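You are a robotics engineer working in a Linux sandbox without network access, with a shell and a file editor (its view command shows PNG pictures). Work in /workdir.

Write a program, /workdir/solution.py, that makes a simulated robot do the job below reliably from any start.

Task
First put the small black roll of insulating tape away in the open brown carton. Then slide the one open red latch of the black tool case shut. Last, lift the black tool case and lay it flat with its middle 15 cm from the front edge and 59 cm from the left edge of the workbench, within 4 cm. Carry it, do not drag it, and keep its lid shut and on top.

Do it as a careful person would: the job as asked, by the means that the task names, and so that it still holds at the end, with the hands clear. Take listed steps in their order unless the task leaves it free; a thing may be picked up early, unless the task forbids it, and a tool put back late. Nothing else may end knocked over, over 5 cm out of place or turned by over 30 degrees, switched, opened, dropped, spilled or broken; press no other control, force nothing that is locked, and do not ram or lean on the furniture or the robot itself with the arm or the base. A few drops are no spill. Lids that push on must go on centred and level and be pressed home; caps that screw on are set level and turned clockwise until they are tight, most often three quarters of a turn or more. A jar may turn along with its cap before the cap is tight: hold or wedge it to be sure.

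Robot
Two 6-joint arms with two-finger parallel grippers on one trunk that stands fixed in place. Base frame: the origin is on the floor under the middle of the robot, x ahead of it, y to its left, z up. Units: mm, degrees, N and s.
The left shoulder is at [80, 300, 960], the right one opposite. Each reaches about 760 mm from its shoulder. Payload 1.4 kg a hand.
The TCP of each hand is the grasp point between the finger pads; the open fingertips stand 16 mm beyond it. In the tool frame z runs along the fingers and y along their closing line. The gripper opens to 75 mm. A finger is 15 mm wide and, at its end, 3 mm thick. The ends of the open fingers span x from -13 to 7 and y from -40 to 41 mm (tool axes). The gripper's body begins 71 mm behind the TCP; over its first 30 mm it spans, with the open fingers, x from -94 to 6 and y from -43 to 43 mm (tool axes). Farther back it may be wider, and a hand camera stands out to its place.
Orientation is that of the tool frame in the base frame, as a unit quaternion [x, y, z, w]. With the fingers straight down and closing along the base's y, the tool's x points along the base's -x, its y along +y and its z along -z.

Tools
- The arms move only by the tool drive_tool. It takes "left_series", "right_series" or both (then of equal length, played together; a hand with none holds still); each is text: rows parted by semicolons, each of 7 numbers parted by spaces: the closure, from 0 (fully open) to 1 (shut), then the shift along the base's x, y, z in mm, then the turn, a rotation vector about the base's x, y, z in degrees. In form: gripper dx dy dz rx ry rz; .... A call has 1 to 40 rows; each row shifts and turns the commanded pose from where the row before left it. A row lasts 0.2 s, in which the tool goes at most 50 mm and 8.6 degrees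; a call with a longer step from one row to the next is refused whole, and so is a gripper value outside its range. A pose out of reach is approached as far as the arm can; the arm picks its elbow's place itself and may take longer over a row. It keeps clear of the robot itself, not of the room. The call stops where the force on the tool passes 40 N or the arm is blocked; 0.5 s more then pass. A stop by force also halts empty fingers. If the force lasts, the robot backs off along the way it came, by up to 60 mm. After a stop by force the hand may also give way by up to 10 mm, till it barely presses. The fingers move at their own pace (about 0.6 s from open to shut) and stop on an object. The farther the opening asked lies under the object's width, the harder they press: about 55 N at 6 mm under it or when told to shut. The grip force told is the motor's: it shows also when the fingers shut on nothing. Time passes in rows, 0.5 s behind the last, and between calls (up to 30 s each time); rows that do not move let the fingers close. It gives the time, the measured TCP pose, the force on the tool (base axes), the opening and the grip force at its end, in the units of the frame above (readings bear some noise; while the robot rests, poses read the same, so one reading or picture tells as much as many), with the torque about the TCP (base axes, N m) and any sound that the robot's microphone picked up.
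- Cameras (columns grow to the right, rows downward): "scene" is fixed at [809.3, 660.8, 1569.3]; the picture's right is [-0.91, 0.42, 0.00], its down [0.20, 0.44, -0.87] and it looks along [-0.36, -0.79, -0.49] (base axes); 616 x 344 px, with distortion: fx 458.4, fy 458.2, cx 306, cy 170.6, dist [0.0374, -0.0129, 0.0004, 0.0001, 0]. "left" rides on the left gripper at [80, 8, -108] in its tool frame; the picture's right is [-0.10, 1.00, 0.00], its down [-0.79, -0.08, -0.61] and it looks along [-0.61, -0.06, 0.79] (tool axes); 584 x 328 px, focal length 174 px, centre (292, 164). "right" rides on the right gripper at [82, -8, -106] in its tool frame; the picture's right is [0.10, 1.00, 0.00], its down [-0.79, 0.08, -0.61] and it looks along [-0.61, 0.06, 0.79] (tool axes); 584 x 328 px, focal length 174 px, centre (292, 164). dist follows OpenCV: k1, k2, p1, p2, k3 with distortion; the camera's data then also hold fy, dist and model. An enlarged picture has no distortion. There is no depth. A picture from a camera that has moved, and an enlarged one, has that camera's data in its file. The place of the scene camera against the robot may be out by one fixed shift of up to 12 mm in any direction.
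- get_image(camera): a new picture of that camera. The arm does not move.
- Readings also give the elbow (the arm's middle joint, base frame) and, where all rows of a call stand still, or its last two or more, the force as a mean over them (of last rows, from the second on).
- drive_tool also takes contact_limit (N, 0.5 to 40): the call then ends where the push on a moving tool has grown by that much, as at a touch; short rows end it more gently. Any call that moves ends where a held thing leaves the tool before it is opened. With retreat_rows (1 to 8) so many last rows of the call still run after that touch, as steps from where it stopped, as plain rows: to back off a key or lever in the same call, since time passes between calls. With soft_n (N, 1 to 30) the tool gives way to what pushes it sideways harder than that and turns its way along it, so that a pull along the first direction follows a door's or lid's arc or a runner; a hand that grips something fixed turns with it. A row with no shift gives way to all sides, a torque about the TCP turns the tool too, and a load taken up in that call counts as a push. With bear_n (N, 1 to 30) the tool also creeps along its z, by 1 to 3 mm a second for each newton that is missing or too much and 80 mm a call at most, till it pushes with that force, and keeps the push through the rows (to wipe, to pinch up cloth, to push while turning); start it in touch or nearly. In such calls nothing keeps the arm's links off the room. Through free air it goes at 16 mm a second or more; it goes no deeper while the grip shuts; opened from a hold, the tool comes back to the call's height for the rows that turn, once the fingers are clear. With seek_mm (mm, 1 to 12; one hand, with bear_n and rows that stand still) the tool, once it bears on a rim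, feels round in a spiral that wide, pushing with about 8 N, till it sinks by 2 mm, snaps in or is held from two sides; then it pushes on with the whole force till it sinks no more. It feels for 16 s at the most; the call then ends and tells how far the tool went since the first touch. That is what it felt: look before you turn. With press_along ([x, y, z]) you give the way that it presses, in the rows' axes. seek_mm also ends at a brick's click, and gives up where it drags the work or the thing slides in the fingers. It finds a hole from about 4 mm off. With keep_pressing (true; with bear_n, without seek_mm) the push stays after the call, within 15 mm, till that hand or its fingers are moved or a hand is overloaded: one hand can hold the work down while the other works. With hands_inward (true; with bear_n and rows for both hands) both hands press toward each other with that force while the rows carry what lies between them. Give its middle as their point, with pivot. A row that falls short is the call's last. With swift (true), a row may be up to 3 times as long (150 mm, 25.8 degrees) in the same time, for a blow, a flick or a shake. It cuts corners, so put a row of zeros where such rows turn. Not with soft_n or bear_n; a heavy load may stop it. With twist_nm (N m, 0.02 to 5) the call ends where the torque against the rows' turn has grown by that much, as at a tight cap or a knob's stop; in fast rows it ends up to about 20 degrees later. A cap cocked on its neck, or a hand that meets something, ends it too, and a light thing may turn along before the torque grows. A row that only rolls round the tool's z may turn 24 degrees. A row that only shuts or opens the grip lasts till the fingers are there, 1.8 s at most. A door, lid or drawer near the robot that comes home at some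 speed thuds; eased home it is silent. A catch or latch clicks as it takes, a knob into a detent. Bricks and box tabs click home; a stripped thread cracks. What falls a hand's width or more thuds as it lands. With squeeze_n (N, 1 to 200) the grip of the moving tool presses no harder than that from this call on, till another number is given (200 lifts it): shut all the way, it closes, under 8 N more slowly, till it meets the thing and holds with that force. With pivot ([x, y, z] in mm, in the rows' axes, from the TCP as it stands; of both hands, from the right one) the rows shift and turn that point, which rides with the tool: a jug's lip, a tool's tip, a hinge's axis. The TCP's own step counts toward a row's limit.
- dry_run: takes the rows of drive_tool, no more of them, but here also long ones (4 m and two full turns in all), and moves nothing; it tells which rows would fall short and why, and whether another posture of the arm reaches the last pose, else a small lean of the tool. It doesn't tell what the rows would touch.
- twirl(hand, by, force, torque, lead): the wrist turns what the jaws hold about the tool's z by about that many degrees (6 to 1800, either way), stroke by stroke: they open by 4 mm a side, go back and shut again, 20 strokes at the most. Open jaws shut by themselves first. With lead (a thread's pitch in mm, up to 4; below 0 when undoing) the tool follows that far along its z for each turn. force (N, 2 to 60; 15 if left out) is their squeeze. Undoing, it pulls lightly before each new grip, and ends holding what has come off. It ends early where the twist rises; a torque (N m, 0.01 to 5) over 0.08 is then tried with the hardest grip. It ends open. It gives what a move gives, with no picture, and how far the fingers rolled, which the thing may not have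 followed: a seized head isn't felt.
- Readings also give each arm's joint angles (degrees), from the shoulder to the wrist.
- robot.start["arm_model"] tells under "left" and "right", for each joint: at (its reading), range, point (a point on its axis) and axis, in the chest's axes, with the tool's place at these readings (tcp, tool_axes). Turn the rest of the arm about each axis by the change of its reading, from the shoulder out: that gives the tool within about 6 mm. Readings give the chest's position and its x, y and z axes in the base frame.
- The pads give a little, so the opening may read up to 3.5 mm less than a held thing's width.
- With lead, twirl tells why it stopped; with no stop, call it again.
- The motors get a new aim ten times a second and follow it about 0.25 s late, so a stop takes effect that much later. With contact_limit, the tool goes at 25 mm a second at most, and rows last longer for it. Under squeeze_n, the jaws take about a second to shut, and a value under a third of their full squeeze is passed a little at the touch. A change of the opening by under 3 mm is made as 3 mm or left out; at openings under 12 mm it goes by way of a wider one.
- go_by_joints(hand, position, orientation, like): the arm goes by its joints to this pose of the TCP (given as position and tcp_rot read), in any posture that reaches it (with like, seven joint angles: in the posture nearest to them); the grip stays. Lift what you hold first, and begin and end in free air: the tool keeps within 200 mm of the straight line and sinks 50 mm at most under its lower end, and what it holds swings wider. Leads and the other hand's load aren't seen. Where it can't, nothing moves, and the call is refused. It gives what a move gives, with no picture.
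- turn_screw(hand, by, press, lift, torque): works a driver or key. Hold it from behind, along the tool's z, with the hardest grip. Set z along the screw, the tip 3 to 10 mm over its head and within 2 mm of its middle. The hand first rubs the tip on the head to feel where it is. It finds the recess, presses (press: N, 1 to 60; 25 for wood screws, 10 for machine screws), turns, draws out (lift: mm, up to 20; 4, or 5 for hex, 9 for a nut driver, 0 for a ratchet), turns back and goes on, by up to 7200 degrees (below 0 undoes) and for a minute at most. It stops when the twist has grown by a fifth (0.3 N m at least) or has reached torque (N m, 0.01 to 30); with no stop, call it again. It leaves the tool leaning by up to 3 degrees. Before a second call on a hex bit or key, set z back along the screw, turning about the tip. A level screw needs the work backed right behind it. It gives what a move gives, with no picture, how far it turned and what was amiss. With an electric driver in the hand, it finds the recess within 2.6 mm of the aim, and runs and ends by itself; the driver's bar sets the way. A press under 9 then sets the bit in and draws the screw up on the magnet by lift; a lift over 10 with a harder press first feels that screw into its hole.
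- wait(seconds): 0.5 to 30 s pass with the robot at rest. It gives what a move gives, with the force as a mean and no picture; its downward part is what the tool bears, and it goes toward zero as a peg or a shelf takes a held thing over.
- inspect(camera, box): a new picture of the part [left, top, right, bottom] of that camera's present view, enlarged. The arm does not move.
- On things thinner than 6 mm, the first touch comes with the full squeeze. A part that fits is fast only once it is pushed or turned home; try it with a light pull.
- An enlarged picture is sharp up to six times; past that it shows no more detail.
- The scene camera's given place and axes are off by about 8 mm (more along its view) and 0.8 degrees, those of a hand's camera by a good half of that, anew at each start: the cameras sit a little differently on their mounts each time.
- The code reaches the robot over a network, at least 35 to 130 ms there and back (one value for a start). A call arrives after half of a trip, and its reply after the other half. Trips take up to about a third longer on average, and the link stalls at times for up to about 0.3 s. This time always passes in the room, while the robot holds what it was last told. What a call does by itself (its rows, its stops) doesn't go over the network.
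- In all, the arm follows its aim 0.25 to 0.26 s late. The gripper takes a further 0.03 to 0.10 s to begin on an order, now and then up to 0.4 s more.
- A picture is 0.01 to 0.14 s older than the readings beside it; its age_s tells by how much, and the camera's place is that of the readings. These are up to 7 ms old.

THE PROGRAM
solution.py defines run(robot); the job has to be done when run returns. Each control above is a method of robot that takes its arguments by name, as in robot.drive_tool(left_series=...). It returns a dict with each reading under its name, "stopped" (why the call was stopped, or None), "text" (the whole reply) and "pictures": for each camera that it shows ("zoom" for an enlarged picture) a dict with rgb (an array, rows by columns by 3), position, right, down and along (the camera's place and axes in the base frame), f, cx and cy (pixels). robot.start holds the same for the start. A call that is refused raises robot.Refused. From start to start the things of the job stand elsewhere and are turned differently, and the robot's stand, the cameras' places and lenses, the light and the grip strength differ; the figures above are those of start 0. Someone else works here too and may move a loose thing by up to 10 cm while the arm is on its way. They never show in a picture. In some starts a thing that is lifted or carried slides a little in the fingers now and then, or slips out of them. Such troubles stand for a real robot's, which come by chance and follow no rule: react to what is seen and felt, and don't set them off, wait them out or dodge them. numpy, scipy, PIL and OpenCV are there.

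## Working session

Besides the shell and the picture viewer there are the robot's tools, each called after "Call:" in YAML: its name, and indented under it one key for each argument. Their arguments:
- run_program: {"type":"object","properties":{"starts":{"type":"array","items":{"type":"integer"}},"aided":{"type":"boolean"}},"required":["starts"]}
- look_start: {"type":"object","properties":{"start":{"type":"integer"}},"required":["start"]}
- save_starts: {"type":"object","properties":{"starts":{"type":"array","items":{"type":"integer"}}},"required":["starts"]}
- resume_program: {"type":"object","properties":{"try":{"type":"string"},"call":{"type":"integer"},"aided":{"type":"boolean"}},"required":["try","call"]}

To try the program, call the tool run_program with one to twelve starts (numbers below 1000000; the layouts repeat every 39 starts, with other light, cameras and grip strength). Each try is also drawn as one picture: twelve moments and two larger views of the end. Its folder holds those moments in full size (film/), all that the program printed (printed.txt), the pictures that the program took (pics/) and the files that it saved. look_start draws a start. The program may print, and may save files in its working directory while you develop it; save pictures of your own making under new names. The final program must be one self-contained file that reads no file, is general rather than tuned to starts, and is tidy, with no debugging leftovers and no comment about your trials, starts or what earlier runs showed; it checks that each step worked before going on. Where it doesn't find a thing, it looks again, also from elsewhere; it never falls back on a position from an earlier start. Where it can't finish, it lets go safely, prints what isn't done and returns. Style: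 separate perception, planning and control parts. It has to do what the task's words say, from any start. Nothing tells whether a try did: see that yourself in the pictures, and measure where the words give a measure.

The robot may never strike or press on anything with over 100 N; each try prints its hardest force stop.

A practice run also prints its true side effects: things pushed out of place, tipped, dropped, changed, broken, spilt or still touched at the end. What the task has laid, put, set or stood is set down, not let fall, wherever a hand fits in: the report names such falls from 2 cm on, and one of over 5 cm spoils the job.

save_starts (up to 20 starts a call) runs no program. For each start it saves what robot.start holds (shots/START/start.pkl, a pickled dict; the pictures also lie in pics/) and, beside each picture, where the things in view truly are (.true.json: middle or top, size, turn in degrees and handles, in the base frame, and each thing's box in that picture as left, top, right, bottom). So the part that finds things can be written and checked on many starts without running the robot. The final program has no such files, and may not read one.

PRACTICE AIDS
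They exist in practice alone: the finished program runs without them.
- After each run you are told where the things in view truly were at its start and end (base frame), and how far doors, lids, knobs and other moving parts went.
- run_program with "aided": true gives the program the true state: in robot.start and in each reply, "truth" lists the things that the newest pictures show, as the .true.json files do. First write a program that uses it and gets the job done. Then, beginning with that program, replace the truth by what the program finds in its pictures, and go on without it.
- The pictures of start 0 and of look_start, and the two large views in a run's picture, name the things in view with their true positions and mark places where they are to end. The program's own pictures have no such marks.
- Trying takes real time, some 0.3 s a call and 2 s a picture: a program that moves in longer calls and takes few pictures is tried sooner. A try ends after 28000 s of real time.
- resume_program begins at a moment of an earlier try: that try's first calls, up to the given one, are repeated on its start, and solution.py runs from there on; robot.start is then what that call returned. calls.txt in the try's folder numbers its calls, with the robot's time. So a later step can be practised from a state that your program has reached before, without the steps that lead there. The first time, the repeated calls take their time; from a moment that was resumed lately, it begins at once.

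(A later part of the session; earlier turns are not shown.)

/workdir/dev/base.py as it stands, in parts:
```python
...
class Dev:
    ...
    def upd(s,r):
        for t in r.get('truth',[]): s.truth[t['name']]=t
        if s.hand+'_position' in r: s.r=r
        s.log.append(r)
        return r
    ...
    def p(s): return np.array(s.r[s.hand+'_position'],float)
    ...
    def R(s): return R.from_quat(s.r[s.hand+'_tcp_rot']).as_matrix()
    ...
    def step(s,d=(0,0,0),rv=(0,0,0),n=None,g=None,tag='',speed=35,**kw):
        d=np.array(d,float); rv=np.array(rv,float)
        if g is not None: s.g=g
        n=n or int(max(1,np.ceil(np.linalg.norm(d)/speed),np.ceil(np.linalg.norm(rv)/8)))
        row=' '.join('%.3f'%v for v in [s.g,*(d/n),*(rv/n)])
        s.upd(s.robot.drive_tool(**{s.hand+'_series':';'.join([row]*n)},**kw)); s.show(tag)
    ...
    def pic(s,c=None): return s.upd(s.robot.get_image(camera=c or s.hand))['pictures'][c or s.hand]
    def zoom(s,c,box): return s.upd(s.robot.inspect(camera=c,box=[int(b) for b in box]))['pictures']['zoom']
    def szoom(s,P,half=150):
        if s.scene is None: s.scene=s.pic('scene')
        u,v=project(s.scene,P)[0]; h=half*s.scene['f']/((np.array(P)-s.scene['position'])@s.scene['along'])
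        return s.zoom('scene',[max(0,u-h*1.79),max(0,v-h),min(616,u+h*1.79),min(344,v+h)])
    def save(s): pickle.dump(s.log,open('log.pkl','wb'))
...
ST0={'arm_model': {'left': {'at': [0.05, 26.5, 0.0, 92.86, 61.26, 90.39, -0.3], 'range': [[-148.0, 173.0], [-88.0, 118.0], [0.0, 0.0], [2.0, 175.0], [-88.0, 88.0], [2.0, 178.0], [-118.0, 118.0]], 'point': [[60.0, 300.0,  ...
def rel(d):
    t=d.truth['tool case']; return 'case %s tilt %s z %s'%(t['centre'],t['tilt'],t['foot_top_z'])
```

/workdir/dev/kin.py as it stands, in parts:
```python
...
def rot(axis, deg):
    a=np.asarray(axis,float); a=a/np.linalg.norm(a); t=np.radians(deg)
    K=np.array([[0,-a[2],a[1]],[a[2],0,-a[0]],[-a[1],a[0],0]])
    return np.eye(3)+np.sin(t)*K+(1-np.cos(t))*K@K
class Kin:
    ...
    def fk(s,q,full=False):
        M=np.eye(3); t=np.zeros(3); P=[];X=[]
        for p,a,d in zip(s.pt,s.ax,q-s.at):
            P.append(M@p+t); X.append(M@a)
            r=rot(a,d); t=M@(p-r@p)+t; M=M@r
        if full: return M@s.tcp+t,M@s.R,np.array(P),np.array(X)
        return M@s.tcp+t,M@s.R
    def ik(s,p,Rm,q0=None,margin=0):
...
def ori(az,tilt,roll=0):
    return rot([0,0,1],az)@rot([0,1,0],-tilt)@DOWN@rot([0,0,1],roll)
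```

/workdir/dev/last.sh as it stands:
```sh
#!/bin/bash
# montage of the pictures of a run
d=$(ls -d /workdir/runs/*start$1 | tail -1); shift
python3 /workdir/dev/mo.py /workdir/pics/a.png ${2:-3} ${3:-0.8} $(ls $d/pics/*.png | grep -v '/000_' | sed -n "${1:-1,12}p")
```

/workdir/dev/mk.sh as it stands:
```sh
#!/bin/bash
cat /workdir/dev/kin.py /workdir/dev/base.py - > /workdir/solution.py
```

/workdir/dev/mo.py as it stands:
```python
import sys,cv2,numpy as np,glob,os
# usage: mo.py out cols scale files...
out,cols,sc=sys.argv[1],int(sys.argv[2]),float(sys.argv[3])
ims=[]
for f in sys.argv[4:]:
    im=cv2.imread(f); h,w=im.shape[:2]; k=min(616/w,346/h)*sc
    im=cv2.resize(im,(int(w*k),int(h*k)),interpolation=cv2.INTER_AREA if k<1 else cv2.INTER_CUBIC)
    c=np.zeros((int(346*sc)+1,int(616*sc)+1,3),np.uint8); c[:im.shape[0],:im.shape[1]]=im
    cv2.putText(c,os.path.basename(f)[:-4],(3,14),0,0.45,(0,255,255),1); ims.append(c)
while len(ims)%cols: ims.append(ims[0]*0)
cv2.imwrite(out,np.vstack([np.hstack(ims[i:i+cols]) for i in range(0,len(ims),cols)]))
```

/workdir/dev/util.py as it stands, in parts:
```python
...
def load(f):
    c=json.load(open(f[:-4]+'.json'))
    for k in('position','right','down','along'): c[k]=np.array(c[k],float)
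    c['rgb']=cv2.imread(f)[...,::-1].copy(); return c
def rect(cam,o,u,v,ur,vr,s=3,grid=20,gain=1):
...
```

View /workdir/pics/a.png

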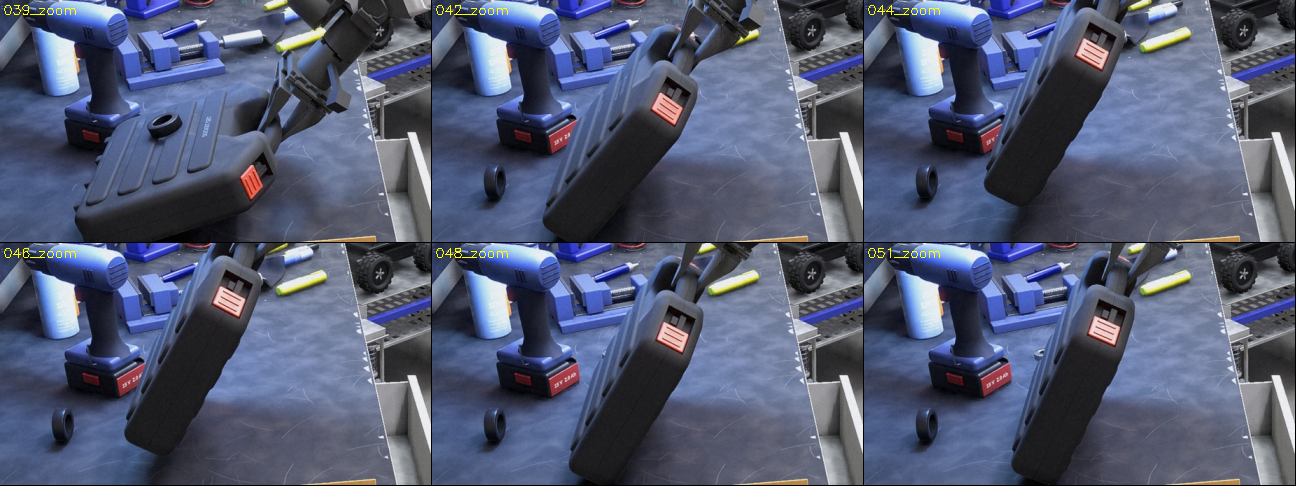

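```bash
cd /workdir/dev; cat >> base.py <<'E'
KP=np.array([80,80,80,12,12,12.])
def ff(K,p,Rm,q0,F,at):
    """command that holds pose (p,Rm) under force F acting at point `at`"""
    q,e=K.ik(np.array(p,float),Rm,q0)
    t,M,P,X=K.fk(q,True)
    tau=np.cross(X,np.array(at)-P)@np.array(F,float)/1000
    return K.fk(q-np.degrees(tau/KP))
class D2(Dev):
    def __init__(s,robot):
        super().__init__(robot); s.K=Kin(ST0,'right'); s.pc,s.Rc=s.p,s.R; s.quiet=False
    @property
    def q(s): return np.array(s.r['right_joint angles'])[s.K.idx]
    def show(s,tag=''):
        if s.quiet and not s.r['stopped']: return
        r=s.r;h=s.hand; z=s.R[:,2]
        print(tag,s.p.round().tolist(),'t%.0f'%np.degrees(np.arccos(-z[2])),'F',np.round(r[h+'_ft_force']).tolist(),'T',np.round(r[h+'_wrist_torque'],1).tolist(),'w',r[h+'_gripper_width'],(r['stopped'] or '')[14:60],[v[:50] for k,v in r.items() if 'reach' in k or 'sound' in k or 'hear' in k] or '')
    def cmd(s,p,Rm=None,**kw):
        Rm=s.Rc if Rm is None else Rm
        s.step(np.array(p)-s.pc,np.degrees(R.from_matrix(Rm@s.Rc.T).as_rotvec()),**kw)
        s.pc,s.Rc=np.array(p,float),Rm
        if s.r['stopped']: s.pc,s.Rc=s.p,s.R
    def case(s):
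        t=s.truth['tool case']; M=rot([0,0,1],t['yaw']+90)
        return np.array(t['centre'])+[0,0,19],M
    def lift(s,com,W=9.3,up=25,view=True):
        p0,R0=s.p,s.R; q=s.q
        for f,dz in [(.5,0),(1,up),(1.15,up)]:
            s.cmd(*ff(s.K,p0+[0,0,dz],R0,q,[0,0,-W*f],com),speed=10,tag='lift')
            if view: s.szoom(com+[-30,0,20],120)
            print('    ',rel(s))
        s.upd(s.robot.wait(seconds=5)); s.szoom(com+[-30,0,20],120); s.show('wait'); print('    ',rel(s))
        return p0,R0
E
./mk.sh <<'E'
def run(robot):
    d=D2(robot); d.quiet=True
    d.cmd([305,-300,1020],ori(0,0))
    for th in (57,):
        c,M=d.case(); h=c+M@[-129,0,0]
        Rm=M@ori(0,th,90); z=Rm[:,2]
        d.cmd(h-z*40+[0,0,60],Rm,g=0.5)
        d.cmd(h-z*40,Rm); d.cmd(h-z*5,Rm,speed=10)
        d.quiet=False
        d.cmd(h+z*45,Rm,contact_limit=10,tag='in')
        d.szoom(h,60); d.pic(); print(rel(d), 'L',(d.p-h)@z+16)
        d.step(g=1,n=1,bear_n=6,tag='shut'); d.step(n=3,bear_n=8,tag='bear'); d.pc,d.Rc=d.p,d.R
        d.szoom(h,60); d.pic(); print(rel(d), 'L',(d.p-h)@z+16)
        d.lift(c+[6,0,0])
        d.pic()
    d.save()
E
```

```text
(no output)
```

Call:
run_program:
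  starts: [39]
  aided: true

```text
start 39: the program ran to its end; ended at 26 s after 20 calls; force stops 0; side effects: case is still touched; case lid is still touched; case doesn't lie flat; picture: runs/011_start39/film.png
truly, at the start (base frame, mm): insulating tape roll middle [670.0, -420.0, 984.0], turned -90.0 degrees; small carton middle [441.0, 16.0, 934.0], turned -178.0 degrees; left case latch middle [561.0, -258.0, 938.0], slid to 26.0 (shut 0.0, open 26.0); tool case middle [663.0, -385.0, 919.0], turned -90.0 degrees; workbench top top [680.0, -660.0, 900.0], turned -90.0 degrees; cable scrap middle [622.0, 471.0, 904.0], turned -50.0 degrees; side carton flap middle [394.0, 15.0, 986.0], turned to 0.0 degrees (shut -130.0, open 80.0); back carton flap middle [443.0, -48.0, 1001.0], turned to -0.0 degrees (shut -100.0, open 104.0); right case latch middle [548.0, -489.0, 938.0], slid to 0.0 (shut 0.0, open 26.0); cable scrap middle [683.0, 490.0, 904.0], turned -90.0 degrees; tool case lid middle [665.0, -385.0, 962.0], turned to -0.0 degrees (shut 0.0, open 175.0); wired control panel middle [696.0, -83.0, 922.0], turned -90.0 degrees; flux pen middle [641.0, -601.0, 910.0], turned 138.0 degrees
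truly, at the end (base frame, mm): insulating tape roll middle [695.0, -421.0, 1008.0], turned -89.0 degrees; small carton middle [441.0, 16.0, 934.0], turned -178.0 degrees; left case latch middle [574.0, -261.0, 989.0], slid to 26.0 (shut 0.0, open 26.0); tool case middle [670.0, -387.0, 946.0], turned -89.0 degrees; tool case lid middle [683.0, -386.0, 988.0], turned to -0.0 degrees (shut 0.0, open 175.0); cable scrap middle [622.0, 471.0, 904.0], turned -50.0 degrees; side carton flap middle [394.0, 15.0, 986.0], turned to 0.0 degrees (shut -130.0, open 80.0); drill battery middle [788.0, -597.0, 922.0], turned -123.0 degrees; cordless drill middle [800.0, -597.0, 1040.0], turned -123.0 degrees; drill trigger middle [808.0, -610.0, 1055.0], slid to -0.0 (shut 0.0, open 8.0); wired control panel middle [696.0, -83.0, 922.0], turned -90.0 degrees; cable scrap middle [683.0, 490.0, 904.0], turned -90.0 degrees; terminal block middle [900.0, -279.0, 907.0], turned -72.0 degrees; back carton flap middle [443.0, -48.0, 1001.0], turned to -0.0 degrees (shut -100.0, open 104.0); lamp lower arm middle [830.0, -117.0, 1137.0], turned to -0.0 degrees (shut -3.0, open 45.0); lamp upper arm middle [830.0, -391.0, 1316.0], turned to -0.0 degrees (shut -30.0, open 50.0)
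truly, parts that move: left case latch slides from 0 (shut) to 26 (open) mm: 26 at the start, 26 to 26 on the way, 26 at the end; side carton flap turns from -130 (shut) to 80 (open) degrees: 0 at the start, 0 to 0 on the way, 0 at the end; back carton flap turns from -100 (shut) to 104 (open) degrees: -0 at the start, -0 to -0 on the way, -0 at the end; right case latch slides from 0 (shut) to 26 (open) mm: 0 at the start, 0 to 0 on the way, 0 at the end; tool case lid turns from 0 (shut) to 175 (open) degrees: -0 at the start, -0 to -0 on the way, -0 at the end; drill trigger slides from 0 (shut) to 8 (open) mm: -0 at the start, -0 to -0 on the way, -0 at the end; left battery release tab slides from 0 (shut) to 3 (open) mm: -0 at the start, -0 to -0 on the way, -0 at the end; lamp lower arm turns from -3 (shut) to 45 (open) degrees: -0 at the start, -0 to -0 on the way, -0 at the end
in [557.0, -386.0, 924.0] t57 F [3.0, -0.0, -1.0] T [-0.0, -0.1, 0.0] w 37.9  2 (right hand): the force on the tool changed 
case [664.0, -385.0, 919.0] tilt 0 z [900.0, 938.0] L 42.977518262625765
shut [558.0, -385.0, 923.0] t57 F [-13.0, 2.0, 5.0] T [-0.4, -0.3, -0.3] w 24.0  
bear [559.0, -386.0, 923.0] t57 F [-13.0, 2.0, 4.0] T [-0.4, -0.2, -0.3] w 24.0  
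case [666.0, -385.0, 919.0] tilt 0 z [900.0, 938.0] L 45.41735404753764
lift [560.0, -385.0, 925.0] t58 F [-10.0, 1.0, -3.0] T [-0.0, -0.1, 0.1] w 24.0  
     case [666.0, -385.0, 919.0] tilt 0 z [900.0, 938.0]
lift [570.0, -387.0, 949.0] t59 F [1.0, -0.0, -2.0] T [0.2, -0.2, 0.1] w 23.8  8 (right hand): the arm was blocked; the comm 
     case [673.0, -386.0, 931.0] tilt 6 z [897.0, 964.0]
lift [578.0, -387.0, 985.0] t65 F [-4.0, 1.0, -10.0] T [0.3, 0.2, -0.1] w 22.6  
     case [670.0, -387.0, 946.0] tilt 14 z [893.0, 999.0]
wait [578.0, -388.0, 986.0] t65 F [2.0, -0.0, -10.0] T [0.3, 0.3, -0.2] w 22.8  
     case [670.0, -387.0, 946.0] tilt 14 z [893.0, 1000.0]
```

```bash
cd /workdir; dev/last.sh 39 1,9 3 0.7
```

```text
(no output)
```

View /workdir/pics/a.png

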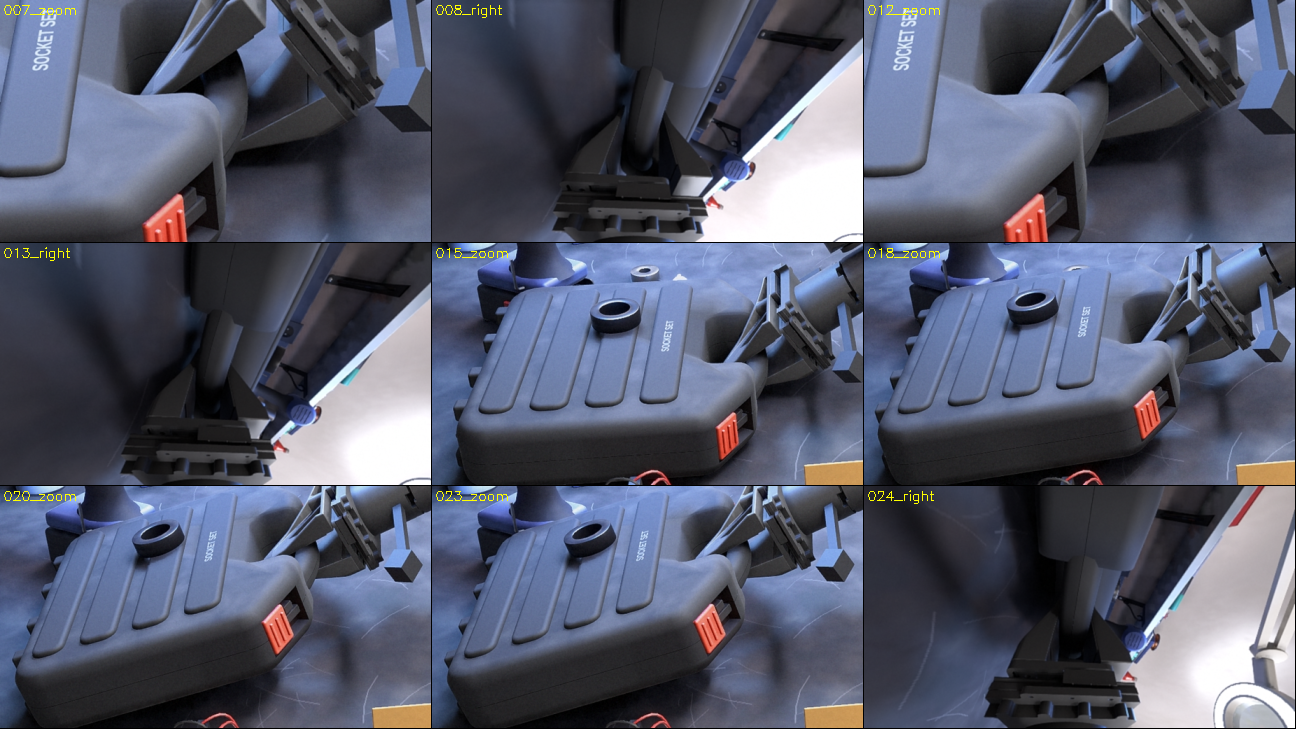

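```bash
cd /workdir/dev; ./mk.sh <<'E'
def run(robot):
    d=D2(robot); d.quiet=True
    d.cmd([305,-300,1020],ori(0,0))
    p=np.array([470,-300,1120.])
    v=p-d.scene['position']; v/=np.linalg.norm(v)
    z=np.array([1,0,-.35]); z-=v*(z@v); z/=np.linalg.norm(z)
    for Rm in (np.c_[v,np.cross(z,v),z], np.c_[np.cross(-v,z),-v,z]):
        d.cmd(p,Rm); d.step(n=1)
        d.szoom(p+Rm@[-20,0,-70],90)
        d.szoom(p+Rm@[-20,0,-20],50)
        d.zoom('right',[200,110,380,240])
    d.save()
E
```

```text
(no output)
```

Call:
run_program:
  starts: [36]

```text
start 36: the program ran to its end; ended at 10 s after 11 calls; force stops 0; side effects: none; picture: runs/012_start36/film.png
truly, at the start (base frame, mm): insulating tape roll middle [670.0, -420.0, 984.0], turned -90.0 degrees; small carton middle [512.0, -78.0, 934.0], turned 126.0 degrees; left case latch middle [561.0, -258.0, 938.0], slid to 26.0 (shut 0.0, open 26.0); tool case middle [663.0, -385.0, 919.0], turned -90.0 degrees; workbench top top [680.0, -660.0, 900.0], turned -90.0 degrees; back carton flap middle [459.0, -115.0, 1001.0], turned to -0.0 degrees (shut -100.0, open 104.0); cable scrap middle [622.0, 471.0, 904.0], turned -50.0 degrees; right case latch middle [548.0, -489.0, 938.0], slid to 0.0 (shut 0.0, open 26.0); side carton flap middle [485.0, -40.0, 986.0], turned to 0.0 degrees (shut -130.0, open 80.0); cable scrap middle [683.0, 490.0, 904.0], turned -90.0 degrees; tool case lid middle [665.0, -385.0, 962.0], turned to -0.0 degrees (shut 0.0, open 175.0); wired control panel middle [696.0, -83.0, 922.0], turned -90.0 degrees; flux pen middle [641.0, -601.0, 910.0], turned 138.0 degrees
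truly, at the end (base frame, mm): insulating tape roll middle [670.0, -420.0, 984.0], turned -90.0 degrees; small carton middle [512.0, -78.0, 934.0], turned 126.0 degrees; left case latch middle [561.0, -258.0, 938.0], slid to 26.0 (shut 0.0, open 26.0); tool case middle [663.0, -385.0, 919.0], turned -90.0 degrees; back carton flap middle [459.0, -115.0, 1001.0], turned to -0.0 degrees (shut -100.0, open 104.0); tool case lid middle [665.0, -385.0, 962.0], turned to -0.0 degrees (shut 0.0, open 175.0); cable scrap middle [622.0, 471.0, 904.0], turned -50.0 degrees; side carton flap middle [485.0, -40.0, 986.0], turned to 0.0 degrees (shut -130.0, open 80.0); cable scrap middle [683.0, 490.0, 904.0], turned -90.0 degrees; wired control panel middle [696.0, -83.0, 922.0], turned -90.0 degrees; lamp lower arm middle [830.0, -117.0, 1137.0], turned to -0.0 degrees (shut -3.0, open 45.0); lamp upper arm middle [830.0, -391.0, 1316.0], turned to -0.0 degrees (shut -30.0, open 50.0); cordless drill middle [800.0, -597.0, 1040.0], turned -123.0 degrees
truly, parts that move: left case latch slides from 0 (shut) to 26 (open) mm: 26 at the start, 26 to 26 on the way, 26 at the end; back carton flap turns from -100 (shut) to 104 (open) degrees: -0 at the start, -0 to -0 on the way, -0 at the end; right case latch slides from 0 (shut) to 26 (open) mm: 0 at the start, 0 to 0 on the way, 0 at the end; side carton flap turns from -130 (shut) to 80 (open) degrees: 0 at the start, 0 to 0 on the way, 0 at the end; tool case lid turns from 0 (shut) to 175 (open) degrees: -0 at the start, -0 to -0 on the way, -0 at the end; lamp lower arm turns from -3 (shut) to 45 (open) degrees: -0 at the start, -0 to -0 on the way, -0 at the end; lamp upper arm turns from -30 (shut) to 50 (open) degrees: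 -0 at the start, -0 to -0 on the way, -0 at the end
```

```bash
cd /workdir/dev; cat > t4.py <<'E'
from util import *
L=pickle.load(open(sorted(glob.glob('../runs/*start36'))[-1]+'/log.pkl','rb'))
ims=[];k=0
for r in L:
    if 'right_position' in r: p=np.array(r['right_position']);M=R.from_quat(r['right_tcp_rot']).as_matrix()
    c=r.get('pictures',{}).get('zoom')
    if c is not None and c['position'][2]>1400:
        if k==0: ims.append(rect(c,p,M[:,2],M[:,1],(-170,50),(-80,80),4,10,2))
        if k==2: ims.append(rect(c,p+M[:,1]*40,M[:,2],M[:,0],(-170,50),(-110,50),4,10,2))
        k+=1
cv2.imwrite('../pics/a.png',np.hstack(ims))
E
python3 t4.py
```

```text
(no output)
```

View /workdir/pics/a.png

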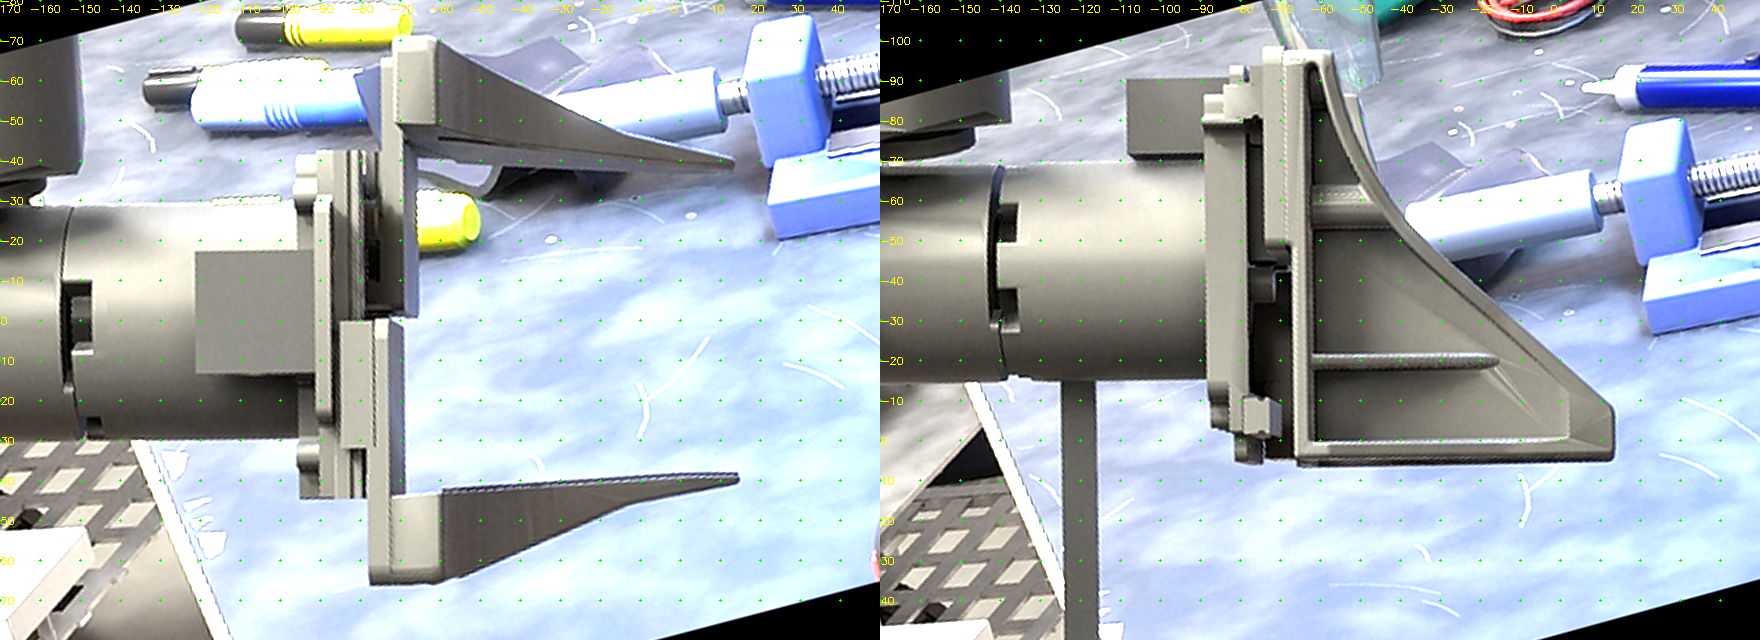

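```bash
cd /workdir; ls; ls dev runs; cat dev/kin.py; cat dev/base.py; cat dev/mk.sh dev/last.sh; cat dev/util.py
```

```text
dev
mont.py
pics
runs
shots
solution.py
start0
tab.py
dev:
base.py
kin.py
last.sh
mk.sh
mo.py
t1.py
t2.py
t3.py
t4.py
util.py

runs:
002_start1
004_start23
005_start36
006_start33
006_start39
007_start39
008_start39
009_start39
010_start39
011_start39
012_start36
import numpy as np
from scipy.spatial.transform import Rotation as R
def rot(axis, deg):
    a=np.asarray(axis,float); a=a/np.linalg.norm(a); t=np.radians(deg)
    K=np.array([[0,-a[2],a[1]],[a[2],0,-a[0]],[-a[1],a[0],0]])
    return np.eye(3)+np.sin(t)*K+(1-np.cos(t))*K@K
class Kin:
    def __init__(s,start,hand):
        m=start['arm_model'][hand]; A=np.array(start['chest axes']).T; c=np.array(start['chest position'])
        s.idx=[i for i,a in enumerate(m['axis']) if np.linalg.norm(a)>0.5]
        s.at=np.array(m['at'])[s.idx]; s.range=np.array(m['range'])[s.idx]
        s.pt=np.array(m['point'])[s.idx]@A.T+c; s.ax=np.array(m['axis'])[s.idx]@A.T
        s.tcp=A@np.array(m['tcp'])+c; s.R=R.from_matrix(A@np.array(m['tool_axes']).T).as_matrix()
    def fk(s,q,full=False):
        M=np.eye(3); t=np.zeros(3); P=[];X=[]
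        for p,a,d in zip(s.pt,s.ax,q-s.at):
            P.append(M@p+t); X.append(M@a)
            r=rot(a,d); t=M@(p-r@p)+t; M=M@r
        if full: return M@s.tcp+t,M@s.R,np.array(P),np.array(X)
        return M@s.tcp+t,M@s.R
    def ik(s,p,Rm,q0=None,margin=0):
        q=np.array([0,40,80,30,90,0.]) if q0 is None else np.array(q0,float)
        for i in range(60):
            t,M,P,X=s.fk(q,True)
            e=np.r_[p-t,200*R.from_matrix(Rm@M.T).as_rotvec()]
            if np.linalg.norm(e)<0.05: break
            J=np.vstack([np.cross(X,t-P).T,200*X.T])
            dq=np.degrees(np.linalg.solve(J.T@J+25*np.eye(6),J.T@e))
            dq*=min(1,20/np.abs(dq).max())
            q=np.clip(q+dq,s.range[:,0]+margin,s.range[:,1]-margin)
        return q,np.linalg.norm(e)
DOWN=np.diag([-1.,1,-1])
def ori(az,tilt,roll=0):
    return rot([0,0,1],az)@rot([0,1,0],-tilt)@DOWN@rot([0,0,1],roll)
import pickle, cv2, time
def project(cam,P):
    P=np.atleast_2d(np.asarray(P,float))-cam['position']
    x,y,z=P@cam['right'],P@cam['down'],P@cam['along']
    x,y=x/z,y/z
    if 'dist' in cam:
        k1,k2,p1,p2,k3=cam['dist']; r2=x*x+y*y; g=1+k1*r2+k2*r2**2+k3*r2**3
        x,y=x*g+2*p1*x*y+p2*(r2+2*x*x),y*g+p1*(r2+2*y*y)+2*p2*x*y
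    return np.c_[cam['cx']+cam['f']*x,cam['cy']+cam.get('fy',cam['f'])*y]
class Dev:
    def __init__(s,robot,hand='right'):
        s.robot=robot; s.hand=hand; s.r=robot.start; s.g=0.; s.log=[]
        s.scene=robot.start['pictures'].get('scene')
        s.truth={}
        s.upd(robot.start)
    def upd(s,r):
        for t in r.get('truth',[]): s.truth[t['name']]=t
        if s.hand+'_position' in r: s.r=r
        s.log.append(r)
        return r
    @property
    def p(s): return np.array(s.r[s.hand+'_position'],float)
    @property
    def R(s): return R.from_quat(s.r[s.hand+'_tcp_rot']).as_matrix()
    def show(s,tag=''):
        r=s.r;h=s.hand; z=s.R[:,2]
        print(len(s.log)-1,tag,'p',s.p,'tilt %.1f az %.1f'%(np.degrees(np.arccos(-z[2])),np.degrees(np.arctan2(z[1],z[0]))),'F',r[h+'_ft_force'],'T',r[h+'_wrist_torque'],'w',r[h+'_gripper_width'],r[h+'_grasp_force'],r['stopped'] or '',[ (k,v) for k,v in r.items() if 'reach' in k or 'sound' in k or 'hear' in k])
    def step(s,d=(0,0,0),rv=(0,0,0),n=None,g=None,tag='',speed=35,**kw):
        d=np.array(d,float); rv=np.array(rv,float)
        if g is not None: s.g=g
        n=n or int(max(1,np.ceil(np.linalg.norm(d)/speed),np.ceil(np.linalg.norm(rv)/8)))
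        row=' '.join('%.3f'%v for v in [s.g,*(d/n),*(rv/n)])
        s.upd(s.robot.drive_tool(**{s.hand+'_series':';'.join([row]*n)},**kw)); s.show(tag)
    def to(s,p,Rm=None,fix=0,**kw):
        for i in range(fix+1):
            rv=np.zeros(3) if Rm is None else np.degrees(R.from_matrix(Rm@s.R.T).as_rotvec())
            s.step(np.array(p)-s.p,rv,**kw)
    def pic(s,c=None): return s.upd(s.robot.get_image(camera=c or s.hand))['pictures'][c or s.hand]
    def zoom(s,c,box): return s.upd(s.robot.inspect(camera=c,box=[int(b) for b in box]))['pictures']['zoom']
    def szoom(s,P,half=150):
        if s.scene is None: s.scene=s.pic('scene')
        u,v=project(s.scene,P)[0]; h=half*s.scene['f']/((np.array(P)-s.scene['position'])@s.scene['along'])
        return s.zoom('scene',[max(0,u-h*1.79),max(0,v-h),min(616,u+h*1.79),min(344,v+h)])
    def save(s): pickle.dump(s.log,open('log.pkl','wb'))
def pt(d,*names):
    for n in names:
        t=d.truth.get(n,{}); print('   ',n,t.get('centre'),t.get('yaw',''),t.get('tilt',''),t.get('now',''),t.get('foot_top_z',''))
def dry(d,p,Rm):
    rv=np.degrees(R.from_matrix(Rm@d.R.T).as_rotvec())
    return d.robot.dry_run(**{d.hand+'_series':' '.join('%.2f'%v for v in [d.g,*(np.array(p)-d.p),*rv])})['text']
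def defl(d,K,pc,Rc):
    r=d.r;q=np.array(r['right_joint angles'])[K.idx]; qc,_=K.ik(pc,Rc,q)
    tt,M,P,X=K.fk(q,True); J=np.vstack([np.cross(X,tt-P).T/1000,X.T])
    np.set_printoptions(suppress=True,precision=2,linewidth=200)
    print('    dq',q-qc,'tau',J.T@np.r_[r['right_ft_force'],r['right_wrist_torque']])
ST0={'arm_model': {'left': {'at': [0.05, 26.5, 0.0, 92.86, 61.26, 90.39, -0.3], 'range': [[-148.0, 173.0], [-88.0, 118.0], [0.0, 0.0], [2.0, 175.0], [-88.0, 88.0], [2.0, 178.0], [-118.0, 118.0]], 'point': [[60.0, 300.0, -40.9], [80.0, 300.0, 0.0], [80.0, 300.0, 0.0], [197.8, 299.9, 236.3], [440.7, 299.7, 168.4], [479.4, 299.7, 94.0], [439.5, 299.9, 59.1]], 'axis': [[0.0, 0.0, -1.0], [0.0008, 1.0, 0.0], [0.0, 0.0, 0.0], [0.0008, 1.0, 0.0], [0.0008, 1.0, 0.0], [0.9999, -0.0008, -0.011], [0.011, -0.0067, 0.9999]], 'slides': [False, False, False, False, False, False, False], 'tcp': [394.1, 301.1, -71.4], 'tool_axes': [[-0.9999, 0.0061, 0.011], [0.0062, 1.0, 0.0067], [-0.011, 0.0067, -0.9999]]}, 'right': {'at': [0.26, 7.95, 0.0, 118.43, 53.65, 89.81, -0.27], 'range': [[-148.0, 173.0], [-88.0, 118.0], [0.0, 0.0], [2.0, 175.0], [-88.0, 88.0], [2.0, 178.0], [-118.0, 118.0]], 'point': [[60.0, -300.0, -40.9], [80.0, -299.9, 0.0], [80.0, -299.9, 0.0], [116.5, -299.7, 261.5], [349.4, -298.7, 164.5], [388.8, -298.5, 90.4], [349.3, -298.6, 55.2]], 'axis': [[0.0, 0.0, 1.0], [-0.0046, 1.0, 0.0], [0.0, 0.0, 0.0], [-0.0046, 1.0, 0.0], [-0.0046, 1.0, 0.0], [-1.0, -0.0046, 0.0005], [-0.0005, 0.0033, -1.0]], 'slides': [False, False, False, False, False, False, False], 'tcp': [305.2, -298.5, -75.8], 'tool_axes': [[-1.0, -0.0092, 0.0005], [-0.0092, 1.0, 0.0033], [-0.0005, 0.0033, -1.0]]}}, 'chest axes': [[1.0, 0.0, 0.0], [0.0, 1.0, 0.0], [0.0, 0.0, 1.0]], 'chest position': [0.1, 0.0,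 960.1]}
def rel(d):
    t=d.truth['tool case']; return 'case %s tilt %s z %s'%(t['centre'],t['tilt'],t['foot_top_z'])
KP=np.array([80,80,80,12,12,12.])
def ff(K,p,Rm,q0,F,at):
    """command that holds pose (p,Rm) under force F acting at point `at`"""
    q,e=K.ik(np.array(p,float),Rm,q0)
    t,M,P,X=K.fk(q,True)
    tau=np.cross(X,np.array(at)-P)@np.array(F,float)/1000
    return K.fk(q-np.degrees(tau/KP))
class D2(Dev):
    def __init__(s,robot):
        super().__init__(robot); s.K=Kin(ST0,'right'); s.pc,s.Rc=s.p,s.R; s.quiet=False
    @property
    def q(s): return np.array(s.r['right_joint angles'])[s.K.idx]
    def show(s,tag=''):
        if s.quiet and not s.r['stopped']: return
        r=s.r;h=s.hand; z=s.R[:,2]
        print(tag,s.p.round().tolist(),'t%.0f'%np.degrees(np.arccos(-z[2])),'F',np.round(r[h+'_ft_force']).tolist(),'T',np.round(r[h+'_wrist_torque'],1).tolist(),'w',r[h+'_gripper_width'],(r['stopped'] or '')[14:60],[v[:50] for k,v in r.items() if 'reach' in k or 'sound' in k or 'hear' in k] or '')
    def cmd(s,p,Rm=None,**kw):
        Rm=s.Rc if Rm is None else Rm
        s.step(np.array(p)-s.pc,np.degrees(R.from_matrix(Rm@s.Rc.T).as_rotvec()),**kw)
        s.pc,s.Rc=np.array(p,float),Rm
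        if s.r['stopped']: s.pc,s.Rc=s.p,s.R
    def case(s):
        t=s.truth['tool case']; M=rot([0,0,1],t['yaw']+90)
        return np.array(t['centre'])+[0,0,19],M
    def lift(s,com,W=9.3,up=25,view=True):
        p0,R0=s.p,s.R; q=s.q
        for f,dz in [(.5,0),(1,up),(1.15,up)]:
            s.cmd(*ff(s.K,p0+[0,0,dz],R0,q,[0,0,-W*f],com),speed=10,tag='lift')
            if view: s.szoom(com+[-30,0,20],120)
            print('    ',rel(s))
        s.upd(s.robot.wait(seconds=5)); s.szoom(com+[-30,0,20],120); s.show('wait'); print('    ',rel(s))
        return p0,R0
#!/bin/bash
cat /workdir/dev/kin.py /workdir/dev/base.py - > /workdir/solution.py
#!/bin/bash
# montage of the pictures of a run
d=$(ls -d /workdir/runs/*start$1 | tail -1); shift
python3 /workdir/dev/mo.py /workdir/pics/a.png ${2:-3} ${3:-0.8} $(ls $d/pics/*.png | grep -v '/000_' | sed -n "${1:-1,12}p")
from kin import *
import pickle,cv2,json,glob
exec(open('/workdir/dev/base.py').read())
def load(f):
    c=json.load(open(f[:-4]+'.json'))
    for k in('position','right','down','along'): c[k]=np.array(c[k],float)
    c['rgb']=cv2.imread(f)[...,::-1].copy(); return c
def rect(cam,o,u,v,ur,vr,s=3,grid=20,gain=1):
    U,V=np.meshgrid(np.arange(ur[0],ur[1],1/s),np.arange(vr[0],vr[1],1/s))
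    P=np.array(o,float)+U[...,None]*np.array(u)+V[...,None]*np.array(v)
    q=project(cam,P.reshape(-1,3)).reshape(*U.shape,2).astype(np.float32)
    im=cv2.remap(cam['rgb'][...,::-1].copy(),q[...,0],q[...,1],cv2.INTER_CUBIC)
    im=np.clip(im*float(gain),0,255).astype(np.uint8)
    if grid:
        for a in range(-1000,1000,grid):
            if ur[0]<=a<ur[1]: cv2.putText(im,str(a),(int((a-ur[0])*s)-10,12),0,0.35,(0,255,255),1)
            if vr[0]<=a<vr[1]: cv2.putText(im,str(a),(0,int((a-vr[0])*s)+4),0,0.35,(0,255,255),1)
            for b in range(-1000,1000,grid):
                if ur[0]<=a<ur[1] and vr[0]<=b<vr[1]: cv2.circle(im,(int(round((a-ur[0])*s)),int(round((b-vr[0])*s))),1,(0,255,0),-1)
    return im
def ray(c,u,v):
    return c['along']+c['right']*(u-c['cx'])/c['f']+c['down']*(v-c['cy'])/c.get('fy',c['f'])
def hit(c,u,v,z):
    r=ray(c,u,v); return c['position']+r*(z-c['position'][2])/r[2]
```

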